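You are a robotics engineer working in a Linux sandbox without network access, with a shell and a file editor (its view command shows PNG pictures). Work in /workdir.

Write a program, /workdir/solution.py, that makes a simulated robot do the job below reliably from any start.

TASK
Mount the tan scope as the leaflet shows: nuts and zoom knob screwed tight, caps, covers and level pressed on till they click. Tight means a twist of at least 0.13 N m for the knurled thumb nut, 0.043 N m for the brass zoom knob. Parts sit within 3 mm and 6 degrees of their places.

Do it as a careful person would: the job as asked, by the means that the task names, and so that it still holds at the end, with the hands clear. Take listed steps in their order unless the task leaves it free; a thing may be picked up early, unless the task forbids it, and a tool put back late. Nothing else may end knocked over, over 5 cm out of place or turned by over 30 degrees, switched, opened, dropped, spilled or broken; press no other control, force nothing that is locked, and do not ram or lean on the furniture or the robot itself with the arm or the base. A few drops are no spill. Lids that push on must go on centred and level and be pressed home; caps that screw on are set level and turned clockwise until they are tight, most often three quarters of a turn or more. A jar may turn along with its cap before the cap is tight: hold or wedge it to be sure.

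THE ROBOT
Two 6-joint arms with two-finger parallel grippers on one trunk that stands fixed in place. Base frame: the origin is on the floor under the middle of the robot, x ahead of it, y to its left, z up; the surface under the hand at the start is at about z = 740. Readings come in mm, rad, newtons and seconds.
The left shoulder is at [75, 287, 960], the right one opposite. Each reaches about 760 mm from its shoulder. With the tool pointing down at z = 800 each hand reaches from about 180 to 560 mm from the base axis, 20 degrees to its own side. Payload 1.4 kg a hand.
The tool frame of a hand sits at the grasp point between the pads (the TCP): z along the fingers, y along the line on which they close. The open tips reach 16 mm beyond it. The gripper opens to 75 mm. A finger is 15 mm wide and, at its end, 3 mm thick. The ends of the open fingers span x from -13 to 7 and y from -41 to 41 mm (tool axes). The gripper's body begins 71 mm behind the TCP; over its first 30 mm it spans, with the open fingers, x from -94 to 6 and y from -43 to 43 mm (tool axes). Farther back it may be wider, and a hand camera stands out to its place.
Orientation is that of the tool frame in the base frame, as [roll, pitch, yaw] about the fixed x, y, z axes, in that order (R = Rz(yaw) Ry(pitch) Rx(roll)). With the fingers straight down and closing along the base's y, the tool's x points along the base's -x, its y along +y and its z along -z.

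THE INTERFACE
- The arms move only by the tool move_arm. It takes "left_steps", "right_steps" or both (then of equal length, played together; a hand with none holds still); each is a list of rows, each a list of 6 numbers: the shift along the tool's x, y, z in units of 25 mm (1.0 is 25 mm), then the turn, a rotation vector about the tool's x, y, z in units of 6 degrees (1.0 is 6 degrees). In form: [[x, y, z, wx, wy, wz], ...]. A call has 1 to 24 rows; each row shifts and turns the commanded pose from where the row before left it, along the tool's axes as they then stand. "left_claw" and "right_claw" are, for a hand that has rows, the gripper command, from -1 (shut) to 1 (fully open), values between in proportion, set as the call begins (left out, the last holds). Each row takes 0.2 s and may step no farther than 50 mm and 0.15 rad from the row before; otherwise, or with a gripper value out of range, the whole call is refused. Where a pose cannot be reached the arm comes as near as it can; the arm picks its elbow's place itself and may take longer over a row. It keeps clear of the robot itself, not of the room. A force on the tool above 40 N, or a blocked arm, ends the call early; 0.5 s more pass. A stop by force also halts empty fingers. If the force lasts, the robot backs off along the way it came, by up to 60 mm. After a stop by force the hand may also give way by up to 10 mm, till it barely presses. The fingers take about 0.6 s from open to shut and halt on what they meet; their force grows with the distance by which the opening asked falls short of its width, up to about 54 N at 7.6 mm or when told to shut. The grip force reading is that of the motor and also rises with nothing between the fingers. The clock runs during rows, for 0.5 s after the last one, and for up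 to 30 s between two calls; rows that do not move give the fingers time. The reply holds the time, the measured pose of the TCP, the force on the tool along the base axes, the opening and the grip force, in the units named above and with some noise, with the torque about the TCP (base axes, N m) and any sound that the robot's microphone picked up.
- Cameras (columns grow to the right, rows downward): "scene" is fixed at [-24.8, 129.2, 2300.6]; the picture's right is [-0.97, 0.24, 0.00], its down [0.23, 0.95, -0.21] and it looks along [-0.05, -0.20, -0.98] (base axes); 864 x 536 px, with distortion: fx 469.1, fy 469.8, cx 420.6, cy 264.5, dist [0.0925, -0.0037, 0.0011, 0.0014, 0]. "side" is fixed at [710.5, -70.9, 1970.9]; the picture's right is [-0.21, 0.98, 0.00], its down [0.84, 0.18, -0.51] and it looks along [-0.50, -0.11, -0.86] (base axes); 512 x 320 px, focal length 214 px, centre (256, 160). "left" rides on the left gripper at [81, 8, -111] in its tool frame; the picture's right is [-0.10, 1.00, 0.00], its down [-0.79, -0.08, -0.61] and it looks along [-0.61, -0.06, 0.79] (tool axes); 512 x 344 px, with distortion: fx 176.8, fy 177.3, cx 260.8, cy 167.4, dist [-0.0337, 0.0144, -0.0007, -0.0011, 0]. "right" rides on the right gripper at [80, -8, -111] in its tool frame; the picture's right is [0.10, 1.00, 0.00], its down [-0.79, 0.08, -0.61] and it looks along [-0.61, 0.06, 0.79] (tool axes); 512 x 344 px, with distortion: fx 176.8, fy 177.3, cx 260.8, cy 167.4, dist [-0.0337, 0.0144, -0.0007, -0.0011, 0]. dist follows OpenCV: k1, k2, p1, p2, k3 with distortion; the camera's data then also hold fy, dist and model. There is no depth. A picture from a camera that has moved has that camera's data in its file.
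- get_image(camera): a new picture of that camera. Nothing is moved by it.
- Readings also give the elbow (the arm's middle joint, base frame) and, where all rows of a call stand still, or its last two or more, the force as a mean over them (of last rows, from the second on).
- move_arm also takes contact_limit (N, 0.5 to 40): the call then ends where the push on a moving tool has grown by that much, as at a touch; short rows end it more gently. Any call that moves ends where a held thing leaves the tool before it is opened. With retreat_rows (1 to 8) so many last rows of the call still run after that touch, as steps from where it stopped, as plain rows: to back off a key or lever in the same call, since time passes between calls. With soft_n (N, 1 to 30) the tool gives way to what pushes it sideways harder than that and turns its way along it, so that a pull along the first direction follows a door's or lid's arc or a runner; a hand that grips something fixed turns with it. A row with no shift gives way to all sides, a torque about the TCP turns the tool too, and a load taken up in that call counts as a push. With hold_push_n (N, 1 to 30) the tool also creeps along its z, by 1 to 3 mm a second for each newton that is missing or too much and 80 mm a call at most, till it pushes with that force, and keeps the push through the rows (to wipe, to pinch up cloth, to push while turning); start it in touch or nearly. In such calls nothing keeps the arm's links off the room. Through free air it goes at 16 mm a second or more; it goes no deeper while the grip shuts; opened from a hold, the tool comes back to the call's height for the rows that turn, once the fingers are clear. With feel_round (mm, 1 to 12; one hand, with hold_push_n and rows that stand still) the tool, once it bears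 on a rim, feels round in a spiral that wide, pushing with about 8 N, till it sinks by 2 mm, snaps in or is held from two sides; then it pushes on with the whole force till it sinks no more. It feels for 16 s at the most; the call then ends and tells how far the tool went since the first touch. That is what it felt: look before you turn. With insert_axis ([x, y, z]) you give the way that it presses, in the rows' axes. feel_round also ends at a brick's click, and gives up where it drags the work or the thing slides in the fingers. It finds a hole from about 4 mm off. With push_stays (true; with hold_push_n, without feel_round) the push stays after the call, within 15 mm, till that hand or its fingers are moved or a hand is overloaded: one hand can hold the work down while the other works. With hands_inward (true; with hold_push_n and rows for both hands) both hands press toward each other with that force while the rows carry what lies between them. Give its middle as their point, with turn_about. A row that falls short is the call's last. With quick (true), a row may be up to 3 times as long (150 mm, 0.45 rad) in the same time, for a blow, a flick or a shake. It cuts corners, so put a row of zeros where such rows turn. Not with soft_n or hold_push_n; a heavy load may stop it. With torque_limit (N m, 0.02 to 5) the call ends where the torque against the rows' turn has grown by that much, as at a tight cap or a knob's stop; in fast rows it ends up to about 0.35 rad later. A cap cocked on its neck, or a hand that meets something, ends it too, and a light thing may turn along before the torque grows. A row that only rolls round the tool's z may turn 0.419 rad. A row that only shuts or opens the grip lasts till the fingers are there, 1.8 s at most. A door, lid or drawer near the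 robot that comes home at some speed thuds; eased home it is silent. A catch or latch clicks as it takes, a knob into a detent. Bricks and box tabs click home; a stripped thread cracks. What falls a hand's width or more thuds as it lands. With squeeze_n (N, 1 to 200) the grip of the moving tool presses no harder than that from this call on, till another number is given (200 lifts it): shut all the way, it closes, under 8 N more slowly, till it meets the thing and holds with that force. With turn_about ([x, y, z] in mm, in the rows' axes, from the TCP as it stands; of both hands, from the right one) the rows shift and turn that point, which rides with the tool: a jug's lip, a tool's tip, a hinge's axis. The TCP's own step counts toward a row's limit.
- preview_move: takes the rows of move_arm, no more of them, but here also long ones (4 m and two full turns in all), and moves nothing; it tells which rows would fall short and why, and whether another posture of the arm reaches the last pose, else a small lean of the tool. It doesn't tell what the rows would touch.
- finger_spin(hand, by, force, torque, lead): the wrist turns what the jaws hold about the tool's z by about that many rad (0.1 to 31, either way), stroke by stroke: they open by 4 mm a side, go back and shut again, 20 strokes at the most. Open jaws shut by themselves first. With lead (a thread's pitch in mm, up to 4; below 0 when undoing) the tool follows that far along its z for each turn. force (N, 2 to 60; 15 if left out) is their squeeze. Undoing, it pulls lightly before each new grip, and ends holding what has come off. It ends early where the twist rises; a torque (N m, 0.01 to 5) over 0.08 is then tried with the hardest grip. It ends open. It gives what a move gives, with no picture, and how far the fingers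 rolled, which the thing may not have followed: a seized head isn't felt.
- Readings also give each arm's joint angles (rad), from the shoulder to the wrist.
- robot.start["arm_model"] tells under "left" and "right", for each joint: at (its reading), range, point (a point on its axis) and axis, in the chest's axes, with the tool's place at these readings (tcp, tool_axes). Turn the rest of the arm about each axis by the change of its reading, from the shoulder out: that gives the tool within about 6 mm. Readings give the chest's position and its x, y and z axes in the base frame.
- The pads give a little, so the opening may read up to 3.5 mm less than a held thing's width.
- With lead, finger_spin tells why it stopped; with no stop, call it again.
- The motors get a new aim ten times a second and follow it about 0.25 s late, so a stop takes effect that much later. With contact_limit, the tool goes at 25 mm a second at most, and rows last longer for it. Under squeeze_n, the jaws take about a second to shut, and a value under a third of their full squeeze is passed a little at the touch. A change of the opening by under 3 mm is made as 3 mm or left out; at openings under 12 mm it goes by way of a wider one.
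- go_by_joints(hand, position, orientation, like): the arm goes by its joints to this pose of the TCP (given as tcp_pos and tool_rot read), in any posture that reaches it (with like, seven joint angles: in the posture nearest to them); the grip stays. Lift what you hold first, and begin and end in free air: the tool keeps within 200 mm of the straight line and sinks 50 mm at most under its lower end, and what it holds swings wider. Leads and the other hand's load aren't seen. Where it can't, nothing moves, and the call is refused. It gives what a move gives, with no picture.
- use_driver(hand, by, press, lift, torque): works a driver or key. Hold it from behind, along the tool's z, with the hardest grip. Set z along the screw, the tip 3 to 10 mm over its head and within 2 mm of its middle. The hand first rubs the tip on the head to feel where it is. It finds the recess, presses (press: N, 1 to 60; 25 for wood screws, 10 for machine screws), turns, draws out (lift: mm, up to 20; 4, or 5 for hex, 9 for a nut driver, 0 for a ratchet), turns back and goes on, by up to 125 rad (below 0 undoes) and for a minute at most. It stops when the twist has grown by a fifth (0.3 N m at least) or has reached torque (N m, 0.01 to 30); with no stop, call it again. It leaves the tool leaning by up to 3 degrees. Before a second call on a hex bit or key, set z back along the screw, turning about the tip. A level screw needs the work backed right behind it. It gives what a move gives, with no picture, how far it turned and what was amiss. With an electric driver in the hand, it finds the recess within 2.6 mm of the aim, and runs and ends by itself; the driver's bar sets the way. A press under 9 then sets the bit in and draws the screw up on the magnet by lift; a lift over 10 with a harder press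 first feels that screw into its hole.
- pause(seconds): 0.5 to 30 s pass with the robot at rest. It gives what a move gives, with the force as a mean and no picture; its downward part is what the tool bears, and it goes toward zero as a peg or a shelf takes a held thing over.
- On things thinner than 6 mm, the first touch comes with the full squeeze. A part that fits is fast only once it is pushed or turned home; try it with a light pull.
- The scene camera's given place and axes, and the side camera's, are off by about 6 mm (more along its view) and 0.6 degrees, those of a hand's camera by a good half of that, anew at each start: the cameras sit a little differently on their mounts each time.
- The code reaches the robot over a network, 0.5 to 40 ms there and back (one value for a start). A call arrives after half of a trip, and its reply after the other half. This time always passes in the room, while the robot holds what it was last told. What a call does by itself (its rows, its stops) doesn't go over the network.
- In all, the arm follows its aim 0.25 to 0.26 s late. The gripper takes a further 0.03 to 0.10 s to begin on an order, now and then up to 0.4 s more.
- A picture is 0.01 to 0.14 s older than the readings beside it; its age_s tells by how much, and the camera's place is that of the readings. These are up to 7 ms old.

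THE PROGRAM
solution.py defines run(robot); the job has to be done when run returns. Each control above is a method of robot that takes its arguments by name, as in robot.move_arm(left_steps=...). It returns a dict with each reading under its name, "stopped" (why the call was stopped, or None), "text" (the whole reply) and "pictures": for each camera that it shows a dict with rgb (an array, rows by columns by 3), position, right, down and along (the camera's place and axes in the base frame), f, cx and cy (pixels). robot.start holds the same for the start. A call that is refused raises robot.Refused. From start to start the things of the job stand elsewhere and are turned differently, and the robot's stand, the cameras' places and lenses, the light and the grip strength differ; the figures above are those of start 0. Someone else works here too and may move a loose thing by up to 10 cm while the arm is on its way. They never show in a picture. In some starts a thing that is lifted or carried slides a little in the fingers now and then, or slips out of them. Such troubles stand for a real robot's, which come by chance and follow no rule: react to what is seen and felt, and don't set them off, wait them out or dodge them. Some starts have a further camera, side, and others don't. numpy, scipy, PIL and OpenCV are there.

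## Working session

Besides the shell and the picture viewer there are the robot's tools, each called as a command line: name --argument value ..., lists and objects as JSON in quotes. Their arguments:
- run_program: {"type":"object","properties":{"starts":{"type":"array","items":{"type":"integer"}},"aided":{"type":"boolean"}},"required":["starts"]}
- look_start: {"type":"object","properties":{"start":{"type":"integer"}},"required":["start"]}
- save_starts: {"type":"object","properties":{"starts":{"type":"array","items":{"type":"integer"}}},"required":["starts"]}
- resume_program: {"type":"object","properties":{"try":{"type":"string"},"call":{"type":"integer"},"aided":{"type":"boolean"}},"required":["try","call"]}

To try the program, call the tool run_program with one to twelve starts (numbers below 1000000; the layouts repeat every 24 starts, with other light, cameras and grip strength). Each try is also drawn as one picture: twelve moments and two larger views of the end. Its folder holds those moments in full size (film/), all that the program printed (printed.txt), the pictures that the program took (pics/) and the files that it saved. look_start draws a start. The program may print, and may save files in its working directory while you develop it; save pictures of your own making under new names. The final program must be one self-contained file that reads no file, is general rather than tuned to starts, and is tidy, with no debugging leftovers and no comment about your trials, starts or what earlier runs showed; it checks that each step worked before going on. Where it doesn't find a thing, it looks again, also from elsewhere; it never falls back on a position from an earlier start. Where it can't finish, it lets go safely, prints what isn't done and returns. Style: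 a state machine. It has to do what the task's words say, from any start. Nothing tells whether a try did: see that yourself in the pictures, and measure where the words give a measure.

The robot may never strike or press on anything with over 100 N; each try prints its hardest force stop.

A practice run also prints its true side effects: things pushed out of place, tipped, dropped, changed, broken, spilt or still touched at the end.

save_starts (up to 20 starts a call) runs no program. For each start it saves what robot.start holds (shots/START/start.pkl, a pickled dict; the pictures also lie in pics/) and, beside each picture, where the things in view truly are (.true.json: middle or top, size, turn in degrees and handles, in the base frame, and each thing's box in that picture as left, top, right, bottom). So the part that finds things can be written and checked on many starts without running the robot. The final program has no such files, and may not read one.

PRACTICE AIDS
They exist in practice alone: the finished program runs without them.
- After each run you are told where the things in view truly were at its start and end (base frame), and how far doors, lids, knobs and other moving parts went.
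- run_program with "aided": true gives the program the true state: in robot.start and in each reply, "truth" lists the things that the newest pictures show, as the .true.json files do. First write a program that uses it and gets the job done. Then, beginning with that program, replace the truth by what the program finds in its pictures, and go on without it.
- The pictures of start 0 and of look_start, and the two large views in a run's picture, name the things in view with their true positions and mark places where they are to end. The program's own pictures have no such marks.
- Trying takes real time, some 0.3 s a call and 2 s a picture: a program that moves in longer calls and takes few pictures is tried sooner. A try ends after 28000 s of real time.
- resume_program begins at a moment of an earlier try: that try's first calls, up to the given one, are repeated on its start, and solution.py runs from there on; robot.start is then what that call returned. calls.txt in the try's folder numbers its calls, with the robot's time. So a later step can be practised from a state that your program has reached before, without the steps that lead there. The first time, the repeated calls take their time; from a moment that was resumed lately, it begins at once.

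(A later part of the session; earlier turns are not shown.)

```bash
cd /workdir; cat src/j_plan.py; cat src/k_kit.py
```

```text
# ---------------------------------------------------------------------------
# Planning: routes through free air, and grips that suit both ends of a move
# ---------------------------------------------------------------------------

BACK_OFF = 30.0
# The hand camera's line of sight to what the fingers hold.
SIGHT = Hull(np.vstack([box_corners(span(x, 3), span(0, 5), span(z, 3)) for x, z in ((80, -111), (12, -8))]))


def joint_path(corners):
    """A finely sampled path along joint-space corners, with the corners rounded."""
    path = [corners[0]]
    for start, end in zip(corners, corners[1:]):
        count = math.ceil(np.abs(end - start) @ (500, 450, 350, 250, 150, 100) / 25)
        path += [start + (end - start) * k / count for k in range(1, count + 1)]
    path = np.array(path)
    for _ in range(3):
        path[1:-1] = (path[:-2] + 2 * path[1:-1] + path[2:]) / 4
    return path


def route(world, arm, goal, opening):
    """The lowest joint path to a tool pose that keeps the hand and its load clear."""
    openings = sorted((round(opening), round(arm.hand.opening)))
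    hulls = list(hand_hulls(*openings))
    if arm.held:
        hulls.append(Hull(apply(arm.held.local, arm.held.mesh.vertices)))
    corners = np.vstack([hull.corners for hull in hulls])
    clearance, other = Clearance(world, [arm.held]), world.other(arm)
    beside = other.balls_at(other.tool, other.hand.opening)
    ends = [(arm.links.joints, arm.tool), (arm.joints_for(goal), goal)]

    def rise(joints, tool, height, way):
        lift = height - apply(clearance.to_board @ tool, corners)[:, 2].min()
        lifts = np.linspace(0, max(lift, 0), math.ceil(max(lift, 0) / 20) + 1)[1:]
        tools = [shifted(tool, Z * step + way * min(step / 60, 1)) for step in lifts]
        return [joints] + [np.clip(arm.joints_for(above), LOWEST + 0.04, HIGHEST - 0.04) for above in tools]

    def lack(path):
        """By how much a path comes too close to the things, the trunk or the other arm."""
        tools = arm.tool_at(path)
        balls = Balls(arm.side, path, openings[1])
        rooms = np.array([[clearance.of(hulls, tool) for tool in tools],
                          balls.room_at_trunk(), balls.room_beside(beside)])
        needs = np.array([[22], [12 + 2 * arm.shyness(goal)], [50]])
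        for end in (0, -1):
            distances = np.linalg.norm(tools[:, :3, 3] - tools[end, :3, 3], axis=1)
            needs = np.minimum(needs, rooms[:, [end]] - 3 + 0.1 * distances)
        return ((needs - rooms) * [[1], [0.7], [0.2]]).max()

    options = []
    for way, height in itertools.product((0 * X, 50 * X, 80 * arm.sign * Y), (-50, 60, 100, 130, 160, 200, 250)):
        path = joint_path(rise(*ends[0], height, way) + rise(*ends[1], height, way)[::-1])
        options.append((lack(path), path))
        if options[-1][0] <= 0:
            break
    worst, path = min(options, key=lambda option: round(option[0]))
    if worst > 6:
        raise Trouble("no free way for the %s hand" % arm.side)
    return path


def reach_cost(arm, tools):
    """Grows towards the joints' limits; infinite out of reach and on the other arm's side."""
    room = room_in_joints(arm.joints_for(tools))
    wrists = tools[:, :3, 3] - tools[:, :3, :3] @ WRIST_TO_TCP
    own_side = np.minimum(tools[:, 1, 3] * arm.sign, wrists[:, 1] * arm.sign) > -230
    return np.where((room > 0.03) & own_side, 0.12 / np.maximum(room, 0.03), np.inf)


def crowding(arm, tools, opening, others=()):
    """A cost for coming near the trunk, or near the other arm in any of some postures."""
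    balls = arm.balls_at(tools, opening)
    room = balls.room_at_trunk()
    costs = np.where(room > 8, np.maximum(25 - room, 0) / 8, np.inf) + arm.shyness(tools)
    if others:
        room = np.min([balls.room_beside(other) for other in others], 0)
        costs = costs + np.where(room > 10, np.maximum(55 - room, 0) / 10, np.inf)
    return costs


def cheapest(clearance, tools, costs, free):
    """The index of the cheapest tool pose that passes a test and stays over the board, or None."""
    for index in np.argsort(costs)[:300]:
        if costs[index] < 20 and free(tools[index]) and clearance.overhang(tools[index]) < 40:
            return index
    return None


VIEW_ANGLES = np.mgrid[-90:91:15, -20:61:10, -30:31:30].reshape(3, -1).T
VIEW_AXES = np.array([hand_axes(*angles) for angles in VIEW_ANGLES])


def vantage(world, arms, points, distance, without=(), across=None, others=(), besides=()):
    """An arm and a tool pose from which its camera sees some points, past the fingers and past the
    things: from above, or else across a line of sight. Gives None where there is no such pose."""
    bodies = [body for body in world.bodies() if body not in without and body not in [arm.hand for arm in arms]]
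    clearance, target, options = Clearance(world, besides=besides), points.mean(0), []
    for arm in arms:
        tools, costs = [], []
        for aside, farther in itertools.product((0, -25, 25), (1, 1.3)):
            ray = rot(Y, -17) @ rot(X, aside) @ Z
            sights = VIEW_AXES @ ray
            tools.append(pose(target - VIEW_AXES @ (arm.mount[:3, 3] + distance * farther * ray), VIEW_AXES))
            slant = np.arccos(-sights[:, 2]) / DEG
            costs.append(np.abs(VIEW_ANGLES) @ (1 / 60, 0, 1 / 60) + abs(aside) / 25 + 5 * (farther - 1)
                         + (np.abs(slant - 10) / 15 if across is None else slant / 40 + 5 * (sights @ across) ** 2))
        tools = np.concatenate(tools)
        costs = np.concatenate(costs) + reach_cost(arm, tools) - arm.sign * target[1] / 200
        tools, costs = tools[costs < 12], costs[costs < 12]
        if len(tools):
            costs += 4 * crowding(arm, tools, WIDEST, others)
            if others:
                costs += crowding(arm, tools + pose((0, 50 * arm.sign, 70)) - pose(), WIDEST, others)
            for point in points:
                rays = (tools @ arm.mount)[:, :3, 3] - point
                depths = cast([(body.mesh, shifted(body.pose, -point)) for body in bodies], flatten(rays))[0]
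                costs += 8 * (depths < rays[:, 2]) / len(points)
            index = cheapest(clearance, tools, costs, lambda tool: clearance.of(hand_hulls(0, WIDEST), tool) > 24)
            options += [] if index is None else [(costs[index], arm, tools[index])]
    return min(options, key=lambda option: option[0])[1:] if options else None


def marks_of(mesh, frame):
    """A few points spread over a shape."""
    return apply(frame, mesh.cloud[np.linspace(0, len(mesh.cloud) - 1, 8).astype(int)])


BRACE_AXES = np.array([hand_axes(*angles) for angles in np.mgrid[-120:121:20, -45:46:15, -45:46:15].reshape(3, -1).T])


def brace_pose(world, arm, points, others):
    """A tool pose in which the shut fingertips stand on one of some points, the first if they can; or None."""
    tips = box_corners(FINGER[-1][1:3], (-FINGER[-1][4], FINGER[-1][4]), FINGER[-1][:1])
    reach = BRACE_AXES @ tips.mean(0)
    reach[:, 2] = (BRACE_AXES @ tips.T)[:, 2].min(1)
    tools = np.concatenate([pose(point - reach, BRACE_AXES) for point in points])
    above = tools + pose(BACK_OFF * Z) - pose()
    levers = np.linalg.norm((tools[:, :3, :3] @ (WRIST_TO_TCP + tips.mean(0)))[:, :2], axis=1)
    costs = np.maximum(reach_cost(arm, tools), reach_cost(arm, above)) + levers / 50
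    costs[len(BRACE_AXES):] += 1
    tools, above, costs = (value[costs < 15] for value in (tools, above, costs))
    costs += np.maximum(crowding(arm, tools, 0, others), crowding(arm, above, 0, others))
    clearance = Clearance(world)
    index = cheapest(clearance, tools, costs,
                     lambda tool: clearance.of_hand(hand_hulls(0, 0), shifted(tool, 6 * Z)) > 3)
    return None if index is None else tools[index]


SHOVE_AXES = np.array([hand_axes(*angles) for angles in np.mgrid[-150:151:15, -50:51:10, -70:71:10].reshape(3, -1).T])


def slides(world, part, clearance):
    """Level shifts that take a part past the things and leave it on the board, each with the room it has there."""
    things, plan = KDTree(clearance.things), KDTree(clearance.things[:, :2])
    points = apply(part.pose, part.mesh.cloud)
    least = min(things.query(points)[0].min(), 4) - 1
    for yaw, length in itertools.product(range(0, 360, 20), (60, 35)):
        shift = length * rot(Z, yaw) @ X
        passing = points + np.linspace(0, 1, 13)[:, None, None] * shift
        on_board = (np.abs(apply(clearance.to_board, points + shift)[:, :2]) < BOARD_HALF).all()
        if on_board and things.query(passing, distance_upper_bound=5)[0].min() > least:
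            yield shift, min(plan.query(passing[-1, :, :2])[0].mean(), 35)


class Shove:
    """One fingertip comes down behind a part and pushes it along; the poses are in the board's frame."""

    def __init__(self, world, arm, opening, tool, shift):
        self.arm, self.opening = arm, opening
        self.tools = inverse(world.board.pose) @ self.passages(tool, shift)
        self.shift = shift @ world.board.pose[:3, :3]

    @staticmethod
    def passages(tools, shift):
        ends = tools + pose(shift) - pose()
        far, near = pose((0, 0, -70)), pose((0, 0, -18))
        return np.array([tools @ far, tools @ near, tools, (tools + ends) / 2, ends, ends @ far])


def plan_shove(world, part):
    """The best way to push a part out of a corner where no grip can get at it, or None."""
    around, beyond = Clearance(world), Clearance(world, [part])
    points = apply(part.pose, part.mesh.cloud)
    foot, options = np.r_[points[:, :2].mean(0), points[:, 2].min() + 3.5], []
    for (shift, room), opening, behind in itertools.product(slides(world, part, beyond), (0, WIDEST), (6, 11)):
        way, offsets = unit(shift), points - foot
        rear = (offsets @ way)[np.abs(offsets @ np.cross(way, Z)) < 8].min() - behind
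        sides = -np.sign(SHOVE_AXES[:, 2, 1])
        tips = pose(np.outer(sides, Y) * (opening / 2 + 1.3) + FINGER[-1][0] * Z)
        reach = (SHOVE_AXES @ tips[:, :3, 3:])[..., 0] - 6 * np.abs(SHOVE_AXES[:, 2, :1]) * Z
        tools = pose(foot + rear * way - reach, SHOVE_AXES)
        tools = tools[beyond.over_floor(np.vstack([hull.corners for hull in hand_hulls(opening, opening)]), tools).min(1) > 2]
        poses = Shove.passages(tools, shift)
        for arm in world.arms:
            costs = reach_cost(arm, poses.reshape(-1, 4, 4)).reshape(len(poses), -1).max(0)
            costs += (35 - room) / 3 + 2 * tools[:, 2, 2] + 2 + opening / 40 + (11 - behind) / 3
            options += [(cost, arm, opening, tool, shift) for cost, tool in zip(costs, tools) if cost < 20]
    for _, arm, opening, tool, shift in sorted(options, key=lambda option: option[0])[:100000]:
        hulls, poses = hand_hulls(opening, opening), Shove.passages(tool, shift)
        if (all(clearance.of_hand(hulls, poses[index]) > 2
                for index, clearance in ((2, around), (4, beyond), (3, beyond), (1, around), (0, around), (5, beyond)))
                and crowding(arm, poses, opening).max() < 2):
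            return Shove(world, arm, opening, tool, shift)
    return None


class Grip:
    """A tool pose in a part's frame, with the part's width between the pads about a point of it."""

    def __init__(self, local, point, width, cost=0.0, play=13.0):
        self.local, self.point, self.width, self.cost = local, np.array(point, float), width, cost
        self.opening = min(width + play, WIDEST)
        self.hulls = hand_hulls(width, self.opening)
        self.corners = np.vstack([hull.corners for hull in self.hulls])

    def fits(self, mesh):
        """Whether only the pads touch the part."""
        points = apply(inverse(self.local), mesh.cloud).T
        return all(hull.distance(points, 8) > margin ** 2 - 1.9 for hull, margin in zip(self.hulls, HULL_MARGINS))


def grip_at(point, closing, approach, width, depth, **details):
    """The point lies between the pads, 'depth' beyond the TCP."""
    axes = np.array([np.cross(closing, approach), closing, approach]).T
    return Grip(pose(np.asarray(point) - axes @ (-1, 0, depth), axes), point, width, **details)


class Stance:
    """One way for a hand to be at a part: the part's frame, the tool's pose, and what it costs."""

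    def __init__(self, frame, tool, cost):
        self.frame, self.tool, self.cost = frame, tool, cost


class Site:
    """A place where a part is taken or left: its equally good frames there, and the way up from them."""

    LEAST_GAP = 1.0

    def __init__(self, clearance, frames, way_up=BACK_OFF * Z):
        self.clearance, self.frames, self.way_up = clearance, frames, way_up
        self.leasts, self.stances = {}, {}

    def tools(self, grip):
        """The part's frames, the tool's poses and their costs. The fingers should close level."""
        tools = self.frames @ grip.local
        return self.frames, tools, 8 * np.abs(tools[:, 2, 1])

    def passages(self, tools):
        """The other poses that the tool has to take here."""
        raised = tools.copy()
        raised[..., :3, 3] += self.way_up
        return [tools @ pose((0, 0, -BACK_OFF)), raised]

    def options(self, arm, grip):
        """As 'tools', with the cost of reaching them added."""
        frames, tools, costs = self.tools(grip)
        reach = reach_cost(arm, np.concatenate([tools] + self.passages(tools)))
        above = self.clearance.over_floor(grip.corners, tools).min(1) > self.LEAST_GAP
        return frames, tools, np.where(above, costs + reach.reshape(-1, len(tools)).max(0), np.inf)

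    def least(self, arm, grip):
        """A lower bound of the stance's cost."""
        if (arm, grip) not in self.leasts:
            self.leasts[arm, grip] = self.options(arm, grip)[2].min()
        return self.leasts[arm, grip]

    def stance(self, arm, grip):
        """The cheapest stance that is clear of everything, or None."""
        if (arm, grip) not in self.stances:
            self.stances[arm, grip] = self.best_stance(arm, grip)
        return self.stances[arm, grip]

    def best_stance(self, arm, grip):
        frames, tools, costs = self.options(arm, grip)
        best, bound = None, 21 - self.LEAST_GAP
        for index in np.argsort(costs):
            if costs[index] >= bound - 0.2:
                break
            gap, poses = math.inf, [tools[index]] + self.passages(tools[index])
            for tool in poses:
                gap = min(gap, self.clearance.of_hand(grip.hulls, tool)) if gap > self.LEAST_GAP else gap
            cost = costs[index] + (max(10 / gap - 1.5, 0) if gap > 1 else 10.5 - 2 * gap)
            if gap > self.LEAST_GAP and cost < bound:
                cost += (self.clearance.overhang(poses[0]) / 25 + crowding(arm, np.array(poses), grip.opening).max()
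                         + 2 * (self.clearance.of([SIGHT], poses[0]) < 0))
                if cost < bound:
                    best, bound = Stance(frames[index], poses[0], cost), cost
        return best


class Source(Site):
    """Where a part lies. A light one that is only to be laid down again may be taken askew.
    As a last resort the fingertips may brush what is beside it."""

    LEAST_GAP = -2.5

    def __init__(self, clearance, part, askew=False):
        super().__init__(clearance, part.pose @ part.mesh.spins)
        light = not part.mesh.round and part.kind != "scope"
        self.slants = [0, 7, -7, 14, -14, 21, -21, 28, -28] if askew and light else [0]

    def tools(self, grip):
        frames, tools, costs = super().tools(grip)
        if len(self.slants) == 1:
            return frames, tools, costs
        slanted = []
        for slant, (frame, tool) in itertools.product(self.slants, zip(frames, tools)):
            point = apply(frame, grip.point)
            slanted.append(pose(point, rot(unit(np.cross(tool[:3, 1], Z)), slant)) @ pose(-point) @ tool)
        count = len(self.slants)
        return (np.tile(frames, (count, 1, 1)), np.array(slanted),
                np.tile(costs, count) + np.repeat(np.abs(self.slants) / 6, len(frames)))


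class Seat(Site):
    """Where a step's part is to go."""

    LEAST_GAP = -1.0

    def __init__(self, clearance, step, seat):
        super().__init__(clearance, seat @ SHAPES[step.kind].spins, (step.entry + 15) * seat[:3, 2])
        self.step, self.seat = step, seat

    def tools(self, grip):
        drops = np.repeat(self.step.drops, len(self.frames))
        frames = np.tile(self.frames, (len(self.step.drops), 1, 1))
        frames[:, :3, 3] += np.outer(drops, self.seat[:3, 2])
        lever = math.hypot(*grip.local[:2, 2]) if self.step.snaps else 0
        return frames, frames @ grip.local, (drops - drops[0]) / 5 + lever

    def passages(self, tools):
        twist = self.seat @ pose(rotation=rot(Z, -self.step.twist)) @ inverse(self.seat)
        return super().passages(tools) + ([twist @ tools] if self.step.twist else [])

    def drop_of(self, stance):
        return apply(inverse(self.seat), stance.frame[:3, 3])[2]


def steady_rests(part):
    """The attitudes in which a part is laid down: upright, or on its side."""
    rests = part.mesh.rests
    if part.kind == "scope":
        return [rest for rest in rests if 0.2 < abs(rest[2, 2]) < 0.95 and rest[2, 2] > -0.5]
    upright = [rest for rest in rests if rest[2, 2] > 0.999 and part.kind not in ("nut", "knob")]
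    return upright + [rest for rest in rests if abs(rest[2, 2]) < 0.04 and (part.mesh.round or abs(rest[2, 1]) > 0.999)]


def free_sites(world, part, clearance):
    """Ways to lay a part down again on roomy spots all along the board; the scope also has its cradle."""
    cell, corner = 5.0, -BOARD_HALF - 200
    free = np.zeros(np.int32(-2 * corner / cell), np.uint8)
    free[40:-40, 40:-40] = 1
    taken = np.clip((apply(clearance.to_board, clearance.things)[:, :2] - corner) / cell, 0, np.array(free.shape) - 1)
    free[tuple(taken.astype(int).T)] = 0
    rooms = cell * cv2.distanceTransform(free, cv2.DIST_L2, 3)
    spots = np.mgrid[-120:121:15, -330:331:15, 0:1].reshape(3, -1).T
    places = apply(world.board.pose, spots)
    remoteness = np.abs(places[:, 0] - 360) / 12 + np.abs(np.abs(places[:, 1]) - 170) / 15
    lanes = np.digitize(places[:, 1], (-220, -80, 80, 220))
    frames = [ON_STANDS["scope"] @ pose(rotation=rot(Z, yaw)) for yaw in (0, 180) if part.kind == "scope"]
    for rest in steady_rests(part):
        for yaw in range(0, 360 // len(part.mesh.spins) if rest[2, 2] > 0.999 else 360, 30):
            laid = pose(rotation=rot(Z, yaw)) @ pose(-apply(rest, part.mesh.centre) * (1, 1, 0)) @ rest
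            foot = np.unique(np.rint(apply(laid, part.mesh.cloud)[:, :2] / 10) * 10, axis=0)
            room = rooms[tuple(np.moveaxis((spots[:, None, :2] + foot - corner) / cell, -1, 0).astype(int))].min(1)
            for lane in np.unique(lanes[room > 16]):
                merit = np.where((room > 16) & (lanes == lane), np.minimum(room, 50) - remoteness, -np.inf)
                frames.append(shifted(laid, spots[merit.argmax()]))
    return [Site(clearance, world.board.pose @ frame @ part.mesh.spins) for frame in frames]


class Move:
    """An arm takes a part with one grip at one site and leaves it at another."""

    def __init__(self, arm, grip, start, end, cost):
        self.arm, self.grip, self.site, self.cost = arm, grip, end, cost
        self.take, self.leave = start.stance(arm, grip), end.stance(arm, grip)


def cheapest_chain(costs, stages):
    """Costs are per site and way. Gives the least sum over one site of each stage, where each move
    keeps to one way, and the (site, way) entries that make it up."""
    totals, trail = np.zeros(1), []
    for here, there in zip(stages, stages[1:]):
        leaving = totals[:, None] + costs[here]
        arriving = leaving.min(0) + costs[there]
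        totals = arriving.min(1)
        trail.append((here, there, leaving.argmin(0), arriving.argmin(1)))
    index, entries = 0, []
    for here, there, origins, choices in trail[::-1]:
        way = choices[index]
        entries = [(here[origins[way]], way), (there[index], way)] + entries
        index = origins[way]
    return totals[0], entries


def plan_moves(ways, start, end, bound, stops=(), layings=0):
    """The first move of the cheapest way to the end, at the cost of all its moves, or None. The part is laid down
    at so many of the stops. Costs begin as lower bounds and are worked out only along the way that looks best."""
    sites = [start, end, *stops]
    stages = [[0]] + [np.arange(2, len(sites))] * layings + [[1]]
    shares = np.array([grip.cost / 2 for _, grip in ways])
    costs = shares + np.array([[site.least(*way) if site in (start, end) else 0 for way in ways] for site in sites])
    guessed, known = set(), set()
    while len(known) < 4000 and all(map(len, stages)):
        total, entries = cheapest_chain(costs, stages)
        vague = [entry for entry in entries if entry not in known]
        if total + 3 * layings >= bound:
            break
        if not vague:
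            return Move(*ways[entries[0][1]], start, sites[entries[1][0]], total + 3 * layings)
        site, way = min(vague)
        if site > 1 and way not in guessed:
            guessed.add(way)
            costs[2:, way] += [stop.least(*ways[way]) + 0.3 for stop in stops]
        else:
            known.add((site, way))
            stance = sites[site].stance(*ways[way])
            costs[site, way] = shares[way] + stance.cost if stance else math.inf
    return None


def least_cost(ways, site, bound):
    """What the cheapest stance at a site costs, up to the bound."""
    for arm, grip in sorted(ways, key=lambda way: way[1].cost + site.least(*way)):
        if grip.cost + site.least(arm, grip) < bound and site.stance(arm, grip):
            bound = min(bound, grip.cost + site.stance(arm, grip).cost)
    return bound


# ---------------------------------------------------------------------------
# The leaflet's steps, and the grips that suit each part
# ---------------------------------------------------------------------------

PITCH = 0.8


class Thread:
    """loose: how far above its seat the part stands before it is turned; top and width: of its head;
    snug and firm: the twists in N m that end the running down and the tightening."""

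    def __init__(self, loose, top, width, snug, firm):
        self.loose, self.top, self.width, self.snug, self.firm = loose, top, width, snug, firm


class Step:
    """A part's seat in its host's frame. Above the seat, the part meets the host's rim at 'entry'
    and is surely in below 'inside', no more than 'play' to the side. It is let go at one of the
    'drops'. A thread too short to be felt is tried by a 'twist' and a pull. Against a push from
    the side, the work is held down at one of the 'braces', in the jig's frame."""

    def __init__(self, name, kind, host, seat, entry, inside, play=2.6, drops=(0.0,), snaps=False,
                 thread=None, twist=0, braces=()):
        self.name, self.kind, self.host, self.seat = name, kind, host, seat
        self.entry, self.inside, self.play = entry, inside, play
        self.snaps, self.thread, self.twist, self.braces = snaps, thread, twist, braces
        self.drops = (thread.loose,) if thread else drops
        self.falls = len(drops) > 1


NUT_THREAD = Thread(loose=4.7, top=14.5, width=20.4, snug=0.1, firm=0.27)
KNOB_THREAD = Thread(loose=4.0, top=17.0, width=14.0, snug=0.04, firm=0.085)
NUT_HEIGHT = SADDLE_TOP + EAR + 14.2
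CAP_TOP = [(0, 0, AXIS_HEIGHT + 38.7)]
NUT_TOPS = [(x, y, NUT_HEIGHT + NUT_THREAD.top) for x in (-STUD_X, STUD_X) for y in (-STUD_Y, STUD_Y)]
STEPS = [
    Step("scope", "scope", "jig", pose((0, 0, AXIS_HEIGHT)), 20, 3, play=1.5),
    Step("red strap", "red strap", "jig", pose((0, -STUD_Y, SADDLE_TOP)), 15.7, 12.5, drops=(4, 7, 10)),
    Step("plain strap", "plain strap", "jig", pose((0, STUD_Y, SADDLE_TOP)), 15.7, 12.5, drops=(4, 7, 10)),
    *(Step("%s %s nut" % (side, end), "nut", "jig", pose((x, y, NUT_HEIGHT)), 9.2, 7, thread=NUT_THREAD)
      for side, x in (("far", STUD_X), ("near", -STUD_X)) for end, y in (("right", -STUD_Y), ("left", STUD_Y))),
    Step("zoom knob", "knob", "scope", pose((0, BOSS_Y, 40)), 6.3, 9, thread=KNOB_THREAD, twist=50),
    Step("large cap", "large cap", "scope", pose((0, 0, 28.7)), 13.8, 9.5, snaps=True),
    Step("small cap", "small cap", "scope", pose((-28.7, 0, 0), rot(Y, -90)), 12, 8, snaps=True,
         braces=CAP_TOP + NUT_TOPS),
    Step("big cover", "big cover", "scope", pose((0, -159, 0), rot(X, 90)), 13, 9, snaps=True, braces=CAP_TOP),
    Step("small cover", "small cover", "scope", pose((0, 159, 0), rot(X, -90)), 13, 9, snaps=True, braces=CAP_TOP),
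    Step("level", "level", "red strap", pose((0, 0, SEAT_TOP - 8)), 8, 5, snaps=True),
]


def leaned(point, closing, width, leans, depths=(9, 11.5), cost=0.0, lean_cost=0.02, start=-Z, **details):
    """Grips from above the part, leaned about the closing line, with the camera on either side."""
    return [grip_at(point, sign * closing, rot(closing, lean) @ start, width, depth,
                    cost=cost + lean_cost * abs(lean) + 0.3 * (depth - depths[0]), **details)
            for lean in leans for sign in (1, -1) for depth in depths]


def round_grips(height, width, length, depths=(9, 11)):
    """Grips across a round part at some height of it, also for tight places, and grips from end to end."""
    rim = (-max(width / 2 - 7, 0), 0, 0)
    return (leaned((0, 0, height), Y, width, range(0, 181, 10), depths, lean_cost=0)
            + leaned((0, 0, height), Y, width, range(0, 181, 15), depths[-1:], cost=3, lean_cost=0, play=6)
            + leaned(rim, Z, length, [0], (9, 11.5), cost=2, start=X)
            + leaned(rim, Z, length, [0], (9, 11.5), cost=5, start=X, play=6))


def scope_grips():
    """Across its saddle, by its top turret, or round its tube from any side."""
    saddle = leaned((-6, 0, 0), X, 48.4, range(-50, 51, 10), (9,))
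    turret = [leaned((0, 0, 27), rot(Z, yaw) @ X, 22, range(-30, 31, 10), (9,), cost=7) for yaw in range(0, 180, 45)]
    tube = [leaned((0, y, 0), rot(Y, roll) @ X, 30, (-15, 0, 15), (8,), cost=5, start=rot(Y, roll) @ -Z)
            for y in (-31, 31) for roll in range(0, 360, 15)]
    return sum(turret + tube, saddle)


@functools.cache
def grips_of(kind):
    slight, steep, sideways = range(0, 51, 10), range(0, 136, 15), range(-45, 46, 15)
    ends = leaned((0, 0, 4.5), X, 71.6, steep, (9, 12), cost=6, lean_cost=0)
    ears = [grip for x in (-28, 28) for grip in leaned((x, -1, EAR / 2), Z, EAR, sideways, (9,), cost=1, start=Y)]
    tips = [grip for x in (-10.5, 10.5) for grip in leaned((x, -3, 14), Z, 12, sideways, (9,), cost=5, start=Y)]
    grips = {
        "scope": scope_grips,
        "red strap": lambda: (leaned((0, 0, 22), Y, 19.6, slight) + ends + ears
                              + leaned((0, 0, 24.5), X, 21.6, steep, (10, 12), cost=1, lean_cost=0)),
        "plain strap": lambda: leaned((0, 0, 17.5), Y, 19.6, slight, (8,)) + ends + ears,
        "level": lambda: (leaned((0, 0, 15), Y, 15.2, slight, (10, 12)) + tips
                          + leaned((0, 0, 14), X, 29.2, steep, (10, 12), cost=0.5, lean_cost=0)
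                          + leaned((0, -2.5, 15.5), X, 29.2, (37, 40, 50, 53, 56), (11, 12.5), cost=1, lean_cost=0)),
        "nut": lambda: round_grips(8.7, 20.4, 29) + leaned((0, 0, -7), Y, 10.8, (120, 135, 150), cost=1),
        "knob": lambda: round_grips(10, 14, 34, (9, 12)) + leaned((0, 0, 3), Y, 14, (120, 135, 150), (11, 13), cost=1),
        "large cap": lambda: round_grips(2.5, 33.8, 20),
        "small cap": lambda: (round_grips(2.5, 28, 19.4)
                              + leaned((0, 0, 5.5), Y, 28, range(60, 91, 5), (9, 11), cost=1, lean_cost=0)),
        "big cover": lambda: round_grips(1, 58, 17.4, (8,)),
        "small cover": lambda: round_grips(1, 47.2, 17.4, (8,)),
    }[kind]()
    return [grip for grip in grips if grip.fits(SHAPES[kind])]
```

```bash
cd /workdir; cat src/g_arm.py; cat src/h_world.py
```

```text
# ---------------------------------------------------------------------------
# One arm: its readings, its moves and its fingers
# ---------------------------------------------------------------------------

WIDEST = 75.0
SCOPE_WEIGHT = 0.55
PLAY = spreads(1.2, 0.25)
STILL = [0.0] * 6


class Trouble(Exception):
    """A step went wrong in a way that looking again may mend."""


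def reading_of(reply, side):
    return pose(reply[side + "_tcp_pos"], Rotation.from_euler("xyz", reply[side + "_tool_rot"]).as_matrix())


class Hand(Frame):
    """The tool frame: the last link and a little play that changes as the arm moves."""

    kind, found, opening = "hand", True, WIDEST

    @property
    def mesh(self):
        return hand_shape(round(self.opening, 1))


class Arm:
    def __init__(self, robot, belief, side, heard):
        self.robot, self.side, self.heard = robot, side, heard
        self.sign = 1 if side == "left" else -1
        self.links = Linkage(belief, side)
        self.hand = Hand(belief, self.links, pose(), PLAY)
        self.command = reading_of(robot.start, side)
        self.mount = inverse(self.command) @ Picture(robot.start["pictures"][side]).given
        self.camera = Frame(belief, self.hand, self.mount, spreads((3, 2.5, 4), 0.3))
        self.held = self.held_width = self.gain = None
        self.trim, self.mishaps = np.zeros(6), []
        self.links.follow(joints_from_reading(side, robot.start[side + "_joint angles"]), self.command)
        self.take(robot.start)

    @property
    def tool(self):
        return self.hand.pose

    def follow(self, joints, reading):
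        keep = math.exp(-travel_between(self.links.reading, reading) / 300)
        lag = self.links.lag
        self.links.follow(joints, reading)
        self.hand.correct(-(1 - keep) * twist_between(pose(), self.hand.local))
        self.hand.forget(keep, PLAY * math.sqrt(1.005 - keep ** 2 + 0.02 * abs(lag - self.links.lag)[0]))

    def take(self, reply):
        """Takes in the readings after a call."""
        self.follow(joints_from_reading(self.side, reply[self.side + "_joint angles"]), reading_of(reply, self.side))
        self.hand.opening = reply[self.side + "_gripper_width"]
        text = reply.get("text", "")
        self.stopped, self.fell_short = reply.get("stopped"), "short by" in text
        self.heard += [line for line in text.splitlines() if line.startswith("heard")]

    def picture(self):
        """A new picture. Its camera's place tells whether the arm has crept since the last readings."""
        picture = Picture(self.robot.get_image(camera=self.side)["pictures"][self.side])
        reading, links = picture.given @ inverse(self.mount), self.links
        if travel_between(links.reading, reading) > 0.6:
            self.follow(solve(self.side, reading @ inverse(links.residue)), reading)
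        return picture

    def joints_for(self, tools):
        return self.links.joints_for(tools @ inverse(self.hand.local))

    def tool_at(self, joints):
        return self.reading_at(joints + self.links.effects @ self.links.values) @ self.hand.local

    def balls_at(self, tools, opening):
        return Balls(self.side, self.joints_for(tools), opening)

    def shyness(self, tools):
        """A cost for tool poses near those where something has just gone wrong."""
        return sum(5 * np.exp(-(travel_between(tools, mishap) / 60) ** 2) for mishap in self.mishaps)

    def reading_at(self, joints):
        return forward(self.side, joints) @ self.links.residue

    def command_for(self, tool, force=(0, 0, 0)):
        """The command under which the soft joints hold the tool at a pose while it pushes with a force."""
        joints = self.joints_for(tool)
        _, points, axes = chain(self.side, joints)
        bend = np.cross(axes, tool[:3, 3] - points) @ force / STIFFNESS
        return nudged(self.reading_at(joints + bend), self.trim)

    def send(self, rows, opening=None, **options):
        options[self.side + "_steps"] = rows
        if opening is not None:
            options[self.side + "_claw"] = float(np.clip(2 * opening / WIDEST - 1, -1, 1))
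        self.take(self.robot.move_arm(**options))

    def drive(self, commands, rest=0, step=45.0, **options):
        """Takes the commanded pose through these poses, a row or more each; False if the move was stopped."""
        rows = []
        for command in commands:
            start, twist = self.command, twist_between(self.command, command)
            count = math.ceil(max(norm(twist[:3]) / step, norm(twist[3:]) / (0.4 if "quick" in options else 0.14), 0.1))
            for share in np.arange(1, count + 1) / count:
                move = inverse(self.command) @ nudged(start, share * twist)
                rows.append(np.r_[move[:3, 3] / 25, rotvec(move) / (6 * DEG)].tolist())
                self.command = nudged(start, share * twist)
        rows += [STILL] * rest
        for part in np.array_split(rows, math.ceil(len(rows) / 24)):
            self.send(part.tolist(), **options)
            if self.stopped or self.fell_short:
                self.command = self.links.reading
                return False
        return True

    def glide(self, tool, step=10.0, gain=1.0, **options):
        """Moves the tool straight to a pose, 'step' millimetres a row at most."""
        twist = gain * twist_between(self.links.reading, self.reading_at(self.joints_for(tool)))
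        count = max(math.ceil(norm(twist[:3]) / step), math.ceil(norm(twist[3:]) / (step / 100)), 1)
        return self.drive([nudged(self.command, twist * k / count) for k in range(1, count + 1)], **options)

    def miss(self, tool):
        twist = twist_between(self.tool, tool)
        return math.hypot(norm(twist[:3]), 25 * norm(twist[3:]))

    def settle(self, tool, within=1.0, tries=4):
        """The joints stick and slip, so the last millimetre takes several cautious steps."""
        for _ in range(tries):
            miss = self.miss(tool)
            if miss < within or norm(self.command[:3, 3] - self.links.reading[:3, 3]) > 14:
                break
            self.glide(tool, 6.0, max(0.55, 1 - 1 / miss))
        if self.miss(tool) < 4:
            self.trim = twist_between(self.links.reading, self.command)
        return self.miss(tool)

    def sweep(self, path, **options):
        """Follows a finely sampled joint path, easing in and out."""
        commands = [self.command] + [self.reading_at(joints) for joints in path[1:]]
        steps = [twist_between(a, b) for a, b in zip(commands, commands[1:])]
        length = np.r_[0, np.cumsum([max(norm(step[:3]) / 42, norm(step[3:]) / 0.13) for step in steps])]
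        count = math.ceil(length[-1] + 2)
        speeds = np.minimum(np.minimum(np.arange(1, count + 1) / 2, np.arange(count, 0, -1) / 3), 1)
        rows = []
        for mark in np.cumsum(speeds) / speeds.sum() * length[-1]:
            k = min(np.searchsorted(length, mark), len(steps)) - 1
            rows.append(nudged(commands[k], steps[k] * (mark - length[k]) / max(length[k + 1] - length[k], 1e-9)))
        arrived = self.drive(rows, rest=1, **options)
        # After a stop the command is known only roughly, and every rest in free air tells a little about it.
        self.command = nudged(self.command, 0.25 * twist_between(self.command, self.links.reading))
        return arrived

    def fingers(self, opening, **options):
        self.send([STILL], opening=opening, **options)
        return self.hand.opening

    def pick_up(self, part, grip):
        """The shut pads centre the part and square it, unless it was far askew;
        along them it stays where it was seen."""
        part.hand_to(self.hand)
        ideal = inverse(grip.local)
        seen, point = part.mesh.nearest_spin(part.local, ideal), apply(ideal, grip.point)
        slip, tilt = (apply(seen, grip.point) - point) * (1, 0, 1), twist_between(ideal, seen)[3:]
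        askew = (tilt - np.clip(tilt, -5 * DEG, 5 * DEG)) * (0.7, 0, 0.7)
        part.local = pose(point + slip, turn(askew + Y * tilt)) @ pose(-point) @ ideal
        squareness = (0.4, 2, 0.4) if part.mesh.round else (1.2, 2, 1.2)
        part.forget(np.array([1, 0, 1, 0, 1, 0]), spreads((0.6, 0.2, 0.6), squareness + np.abs(askew) / DEG))
        self.held, self.held_width = part, self.hand.opening
        self.links.load = SCOPE_WEIGHT if part.kind == "scope" else 0.0

    def part_with(self):
        self.held, self.links.load = None, 0.0

    def grips(self):
        return self.hand.opening > max(self.held_width - 6, 2)


# ---------------------------------------------------------------------------
# The scene: looking at it and keeping clear of it
# ---------------------------------------------------------------------------

TABLE_TOP = 740.0
LYING = spreads((2, 2, 0.5), (0.6, 0.6, 8))
PROPPED = spreads((3, 3, 4), (10, 10, 8))
CREEP = spreads((0.2, 0.03, 0.2), (0.05, 0.4, 0.05))
PART_KINDS = ["scope", "red strap", "plain strap", "nut", "nut", "nut", "nut", "knob",
              "large cap", "small cap", "big cover", "small cover", "level"]


def fingertips_only(edges):
    return (edges.local[:, 2] > -38) & (edges.local[:, 0] > -30) & (edges.outward != 0)


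class World:
    def __init__(self, robot):
        self.belief = belief = Belief()
        self.heard = []
        self.arms = [Arm(robot, belief, side, self.heard) for side in ("left", "right")]
        self.board = Body(belief, "board", spread=spreads(0, 0))
        self.table = Body(belief, "table", self.board, spreads(0, 0))
        self.stands = Body(belief, "stands", self.board, spreads((0.5, 0.5, 0.2), 0.03))
        self.jig = Body(belief, "jig", self.board, spreads((1, 1, 0.2), (0.1, 0.1, 0.3)))
        self.fixtures = [self.board, self.table, self.stands, self.jig]
        self.parts = [Body(belief, kind) for kind in PART_KINDS]

    def part(self, kind):
        return next(part for part in self.parts if part.kind == kind)

    def other(self, arm):
        return self.arms[arm is self.arms[0]]

    def bodies(self):
        return [body for body in self.fixtures + self.parts + [arm.hand for arm in self.arms] if body.found]

    def missing(self):
        return [part for part in self.parts if not part.found]

    def resting(self):
        """The parts that have been found and aren't in a hand."""
        return [part for part in self.parts if part.found and not isinstance(part.parent, Hand)]

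    def on_board(self, body):
        return inverse(self.board.pose) @ body.pose

    def scene(self, arm):
        """Each body's mesh and its pose before an arm's camera."""
        eye = inverse(arm.camera.pose)
        return [(body.mesh, eye @ body.pose) for body in self.bodies()]

    def locate_board(self, pictures):
        """Lays one picture of each hand flat on the table and slides the board's outline over their green."""
        cell, top = 6.0, TABLE_TOP + BOARD_THICKNESS
        places = np.moveaxis(np.mgrid[40:820:cell, -800:800:cell, top:top + 1], 0, -1)[:, :, 0]
        green = np.zeros(places.shape[:2], np.float32)
        for arm, picture in zip(self.arms, pictures):
            flat = flatten(apply(inverse(arm.camera.pose), places))
            pixels = picture.pixels(flat)
            tones = tone(picture.sample(picture.opponent, pixels))
            seen = picture.inside(pixels) & (np.abs(flat) < 1.8).all(-1) & (tones[..., 0] > math.log(80))
            green += np.clip((0.04 - tones[..., 1]) / 0.06, -1, 1) * seen
        half = np.rint(BOARD_HALF / cell).astype(int) + 8
        offsets = np.moveaxis(np.mgrid[-half[0]:half[0] + 1, -half[1]:half[1] + 1], 0, -1) * cell
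        best = 0.0
        for yaw in range(-9, 10, 3):
            beyond = (np.abs(offsets @ rot(Z, yaw)[:2, :2]) - BOARD_HALF).max(-1)
            scores = cv2.matchTemplate(green, np.float32((beyond < 0) - 0.7 * (np.abs(beyond - 20) < 20)), cv2.TM_CCORR)
            if scores.max() > best:
                best = scores.max()
                middle = places[tuple(np.unravel_index(scores.argmax(), scores.shape) + half)]
                self.board.set(None, pose(middle, rot(Z, yaw)), spreads((22, 22, 2), (0.1, 0.1, 2.5)))
        return best * cell ** 2 > BOARD_HALF.prod()

    def picture(self, arm, picture):
        """A new picture with the colour cast taken out, by the board's green."""
        picture = picture or arm.picture()
        pixels = np.mgrid[4:picture.width:9, 4:picture.height:9].reshape(2, -1).T
        material = cast(self.scene(arm), picture.flat(pixels))[2]
        colours = picture.rgb[pixels[:, 1], pixels[:, 0]][material == MATERIAL["green"]]
        colours = colours[(colours[:, 1] > 0.97 * colours.max(1)) & (colours[:, 1] > 45)]
        if len(colours) > 60:
            arm.gain = np.array(LOOKS["green"][0]) / np.median(colours, 0)
        picture.balance(np.ones(3) if arm.gain is None else arm.gain)
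        return picture

    def fit(self, arm, picture, group, jolt=None):
        """Fits bodies to a picture as one; a jolt is further doubt of the first, along its parent's axes."""
        bodies, body = self.bodies(), group[0]
        doubt = body.doubt_against(arm.camera) + fit_bias(body.mesh, inverse(arm.camera.pose) @ body.pose)
        if jolt is not None:
            axes = both(arm.camera.pose).T @ both(body.parent.pose if body.parent else np.eye(4))
            doubt = doubt + axes @ np.diag(jolt ** 2) @ axes.T
        return Fit(picture, self.scene(arm), [bodies.index(member) for member in group], doubt,
                   fingertips_only if body.kind == "hand" else None)

    def learn(self, arm, body, fit, extra=np.zeros(6)):
        bias = fit_bias(body.mesh, inverse(arm.camera.pose) @ body.pose) + np.diag(extra ** 2)
        self.belief.learn(body.motion_against(arm.camera), *fit.softened(bias))

    def jolts_of(self, body):
        """How far a body may have been moved unnoticed: a little, or a good deal."""
        if body is self.board:
            return [spreads((4, 4, 0.1), (0.02, 0.02, 0.6))]
        if body is self.jig:
            return [spreads((4, 4, 0.1), (0.05, 0.05, 3)), spreads((16, 16, 0.1), (0.05, 0.05, 9))]
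        if isinstance(body.parent, Hand):
            return [spreads((2.5, 0.4, 2.5), (2, 8, 2)), spreads((5, 0.5, 5), (4, 16, 4))]
        return [spreads((2.5, 2.5, 1.5), (3, 3, 5))]

    def refit(self, arm, picture, body, fit):
        """A poor fit gives way to a clearly better one farther off."""
        for jolt, poor in zip(self.jolts_of(body), (0.62, 0.3)):
            if fit.share < poor and fit.amount > 15:
                wide = self.fit(arm, picture, [body], jolt)
                if wide.amount > 15 and wide.share > max(1.2 * fit.share + 0.05, 0.35):
                    body.loosen(jolt)
                    return wide
        return fit

    def look(self, arm, watch=(), picture=None):
        """Takes a picture and corrects the belief by it. Watched bodies may have been jolted."""
        picture = self.picture(arm, picture)
        if np.trace(self.board.doubt_against(arm.camera)[3:, 3:]) > (1.2 * DEG) ** 2:
            standing = [part for part in self.resting() if part.parent is self.board]
            fit = self.fit(arm, picture, [self.board, self.stands, self.jig] + standing)
            if fit.share > 0.2:
                self.learn(arm, self.board, fit, spreads(1.0, 0.3))
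        held = [part for part in self.parts if isinstance(part.parent, Hand)]
        for part in held:
            part.loosen(CREEP)
        fits = {}
        for body in [self.jig, self.board, self.stands] + self.resting() + held + [arm.hand] * (not arm.held):
            fits[body] = self.fit(arm, picture, [body])
            if body in (self.jig, self.board, *held, *watch):
                fits[body] = self.refit(arm, picture, body, fits[body])
            if fits[body].good:
                self.learn(arm, body, fits[body])
        return View(self, arm, picture, fits)

    def seems_reversed(self, arm, picture, part):
        others = self.scene(arm)
        mesh, frame = others.pop(self.bodies().index(part))
        return mesh.cup and way_round(picture, others, mesh, frame) < -0.7

    def floors(self, points):
        """The height of what a thing would lie on, at points of the board's frame."""
        on_jig = (np.abs(apply(inverse(self.jig.local), points)[..., :2]) < PLATE_HALF).all(-1)
        on_board = (np.abs(points[..., :2]) < BOARD_HALF).all(-1)
        return np.where(on_jig, PLATE_TOP, np.where(on_board, 0.0, -BOARD_THICKNESS))

    def bears(self, mesh, local):
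        """Whether a thing would lie on something here, and not in it."""
        points = apply(local, mesh.cloud)
        gaps = points[:, 2] - self.floors(points)
        return gaps.min() < 3 and (gaps < -2.5).mean() < 0.06


class View:
    """A picture with each body's fit, and the places that the board and the hands had before its camera."""

    def __init__(self, world, arm, picture, fits):
        self.picture, self.fits = picture, fits
        self.eye = inverse(arm.camera.pose) @ world.board.pose
        self.moving = [(body.mesh, inverse(arm.camera.pose) @ body.pose)
                       for other in world.arms for body in (other.hand, other.held) if body]
        self.guesses = {}


class Clearance:
    """Measures how far the hand stays from what stands on the table now, and from some (mesh, pose) pairs."""

    def __init__(self, world, without=(), besides=()):
        things = [(body.mesh, body.pose) for body in [world.stands, world.jig] + world.parts
                  if body.found and body not in without]
        self.things = np.vstack([apply(frame, mesh.cloud) for mesh, frame in things + list(besides)])
        self.points = np.vstack([self.things, apply(world.board.pose, BOARD_RIM)]).T.copy()
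        self.to_board = inverse(world.board.pose)

    def over_floor(self, corners, tools):
        """How far each corner is from the board and the table, at one tool pose or a stack of them."""
        frames = self.to_board @ tools
        x, y, z = np.moveaxis(frames[..., :3, :3] @ corners.T + frames[..., :3, 3:], -2, 0)
        beside = np.maximum(np.abs(x) - BOARD_HALF[0], np.abs(y) - BOARD_HALF[1])
        return np.minimum(z + BOARD_THICKNESS, np.maximum(z, beside))

    def gaps(self, hulls, tool, limits):
        """Each hull's distance from the table and the things on it, up to its limit."""
        corners = [hull.corners for hull in hulls]
        every, starts = np.vstack(corners), np.cumsum([0] + [len(part) for part in corners[:-1]])
        floors = np.minimum.reduceat(self.over_floor(every, tool), starts)
        extent, undo = apply(tool, every), inverse(tool)
        near = undo[:3, :3] @ within(self.points, extent.min(0) - 25, extent.max(0) + 25) + undo[:3, 3:]
        return np.minimum(floors, [hull.distance(near, limit) for hull, limit in zip(hulls, limits)])

    def of(self, hulls, tool):
        return self.gaps(hulls, tool, [25.0] * len(hulls)).min()

    def of_hand(self, hulls, tool):
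        """The fingertips' clearance; the rest of the hand needs more, so its clearance counts less."""
        gaps = self.gaps(hulls, tool, 8 * HULL_MARGINS)
        return np.minimum(gaps / HULL_MARGINS, gaps * HULL_MARGINS ** 2).min()

    def overhang(self, tool):
        """How far the hand reaches out over the board's far side and ends, where other things may stand."""
        corners = apply(self.to_board @ tool, np.vstack([hull.corners for hull in hand_hulls(40, 40)]))
        far = corners[:, 0] - 0.3 * corners[:, 2] - BOARD_HALF[0]
        ends = np.abs(corners[:, 1]) - 0.5 * corners[:, 2] - BOARD_HALF[1]
        return max(far.max(), ends.max(), 0.0)
```

```bash
cd /workdir; grep -v "stops so far" runs/030_start109/log.txt | grep -n "STATE\|TROUBLE\|ENTER" | sed -n 40,140p | cut -c1-150
```

```text
387:STATE assist far left nut call 347 t 494 cpu 85
389:STATE insert far left nut call 348 t 498 cpu 85
410:  ENTER far left nut True aim [0. 0.] h 4.4
411:STATE release far left nut call 370 t 511 cpu 87
417:STATE tighten far left nut call 375 t 518 cpu 87
489:STATE choose near right nut call 448 t 667 cpu 91
491:STATE approach near right nut call 448 t 667 cpu 91
495:STATE search near right nut call 451 t 676 cpu 92
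501:STATE choose near right nut call 455 t 684 cpu 94
503:STATE approach near right nut call 455 t 684 cpu 95
505:STATE grasp near right nut call 457 t 690 cpu 95
512:STATE carry near right nut call 464 t 696 cpu 96
515:STATE assist near right nut call 467 t 703 cpu 96
517:STATE insert near right nut call 468 t 707 cpu 96
534:  ENTER near right nut True aim [0. 0.] h 5.3
535:STATE release near right nut call 484 t 718 cpu 98
541:STATE tighten near right nut call 489 t 725 cpu 99
613:STATE choose near left nut call 562 t 879 cpu 103
615:STATE approach near left nut call 562 t 879 cpu 104
625:STATE grasp near left nut call 565 t 888 cpu 105
632:STATE set_aside near left nut call 571 t 893 cpu 106
655:STATE choose near left nut call 591 t 912 cpu 107
657:STATE approach near left nut call 591 t 912 cpu 107
663:STATE grasp near left nut call 594 t 919 cpu 107
670:STATE carry near left nut call 601 t 925 cpu 108
673:STATE assist near left nut call 604 t 933 cpu 108
675:STATE insert near left nut call 605 t 936 cpu 108
727:  ENTER near left nut False aim [-0.  0.] h 8.1
745:TROUBLE insert the near left nut can't be brought over its place
746:STATE recover near left nut call 668 t 988 cpu 113
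752:STATE search near left nut call 675 t 999 cpu 114
758:STATE choose near left nut call 680 t 1011 cpu 115
760:STATE approach near left nut call 680 t 1011 cpu 115
762:STATE grasp near left nut call 682 t 1014 cpu 116
770:TROUBLE grasp the near left nut is stuck
771:STATE recover near left nut call 691 t 1022 cpu 116
777:STATE search near left nut call 697 t 1026 cpu 117
783:STATE choose near left nut call 701 t 1034 cpu 118
785:STATE approach near left nut call 701 t 1034 cpu 118
787:STATE grasp near left nut call 704 t 1042 cpu 119
795:TROUBLE grasp the near left nut is stuck
796:STATE recover near left nut call 712 t 1048 cpu 119
802:STATE search near left nut call 718 t 1053 cpu 120
837:STATE choose near left nut call 746 t 1107 cpu 133
839:STATE approach near left nut call 746 t 1107 cpu 133
841:STATE grasp near left nut call 748 t 1112 cpu 134
849:TROUBLE grasp the near left nut is stuck
850:STATE recover near left nut call 757 t 1120 cpu 134
856:STATE search near left nut call 763 t 1125 cpu 135
870:STATE choose near left nut call 776 t 1148 cpu 138
872:STATE approach near left nut call 776 t 1148 cpu 138
874:STATE grasp near left nut call 779 t 1159 cpu 139
882:TROUBLE grasp the near left nut is stuck
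883:STATE recover near left nut call 790 t 1168 cpu 139
889:STATE search near left nut call 796 t 1172 cpu 140
903:STATE choose near left nut call 809 t 1197 cpu 144
905:STATE approach near left nut call 809 t 1197 cpu 144
907:STATE grasp near left nut call 812 t 1207 cpu 144
915:TROUBLE grasp the near left nut is stuck
916:STATE recover near left nut call 819 t 1213 cpu 145
922:STATE search near left nut call 825 t 1218 cpu 145
936:STATE choose near left nut call 838 t 1242 cpu 150
938:STATE approach near left nut call 838 t 1242 cpu 150
940:STATE grasp near left nut call 841 t 1251 cpu 150
948:TROUBLE grasp the near left nut is stuck
949:STATE recover near left nut call 852 t 1260 cpu 151
955:STATE search near left nut call 858 t 1265 cpu 151
972:STATE choose near left nut call 873 t 1294 cpu 157
974:STATE approach near left nut call 873 t 1294 cpu 158
976:STATE choose near left nut call 875 t 1300 cpu 158
978:STATE approach near left nut call 875 t 1300 cpu 159
982:STATE grasp near left nut call 878 t 1309 cpu 159
990:TROUBLE grasp the near left nut is stuck
991:STATE recover near left nut call 885 t 1315 cpu 160
997:STATE search near left nut call 891 t 1320 cpu 160
1023:STATE choose near left nut call 912 t 1360 cpu 170
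1025:STATE approach near left nut call 912 t 1360 cpu 171
1027:STATE grasp near left nut call 915 t 1371 cpu 172
1035:TROUBLE grasp the near left nut is stuck
1036:STATE recover near left nut call 926 t 1380 cpu 172
1042:STATE search near left nut call 932 t 1384 cpu 172
1068:STATE choose near left nut call 955 t 1431 cpu 183
1070:STATE approach near left nut call 955 t 1431 cpu 183
1072:STATE grasp near left nut call 957 t 1437 cpu 184
1079:STATE carry near left nut call 964 t 1443 cpu 185
1082:STATE assist near left nut call 966 t 1446 cpu 185
1084:STATE insert near left nut call 967 t 1449 cpu 185
1102:TROUBLE insert the near left nut can't be brought over its place
1103:STATE recover near left nut call 975 t 1449 cpu 188
1109:STATE choose near left nut call 982 t 1459 cpu 188
1110:STATE finish near left nut call 982 t 1459 cpu 188
```

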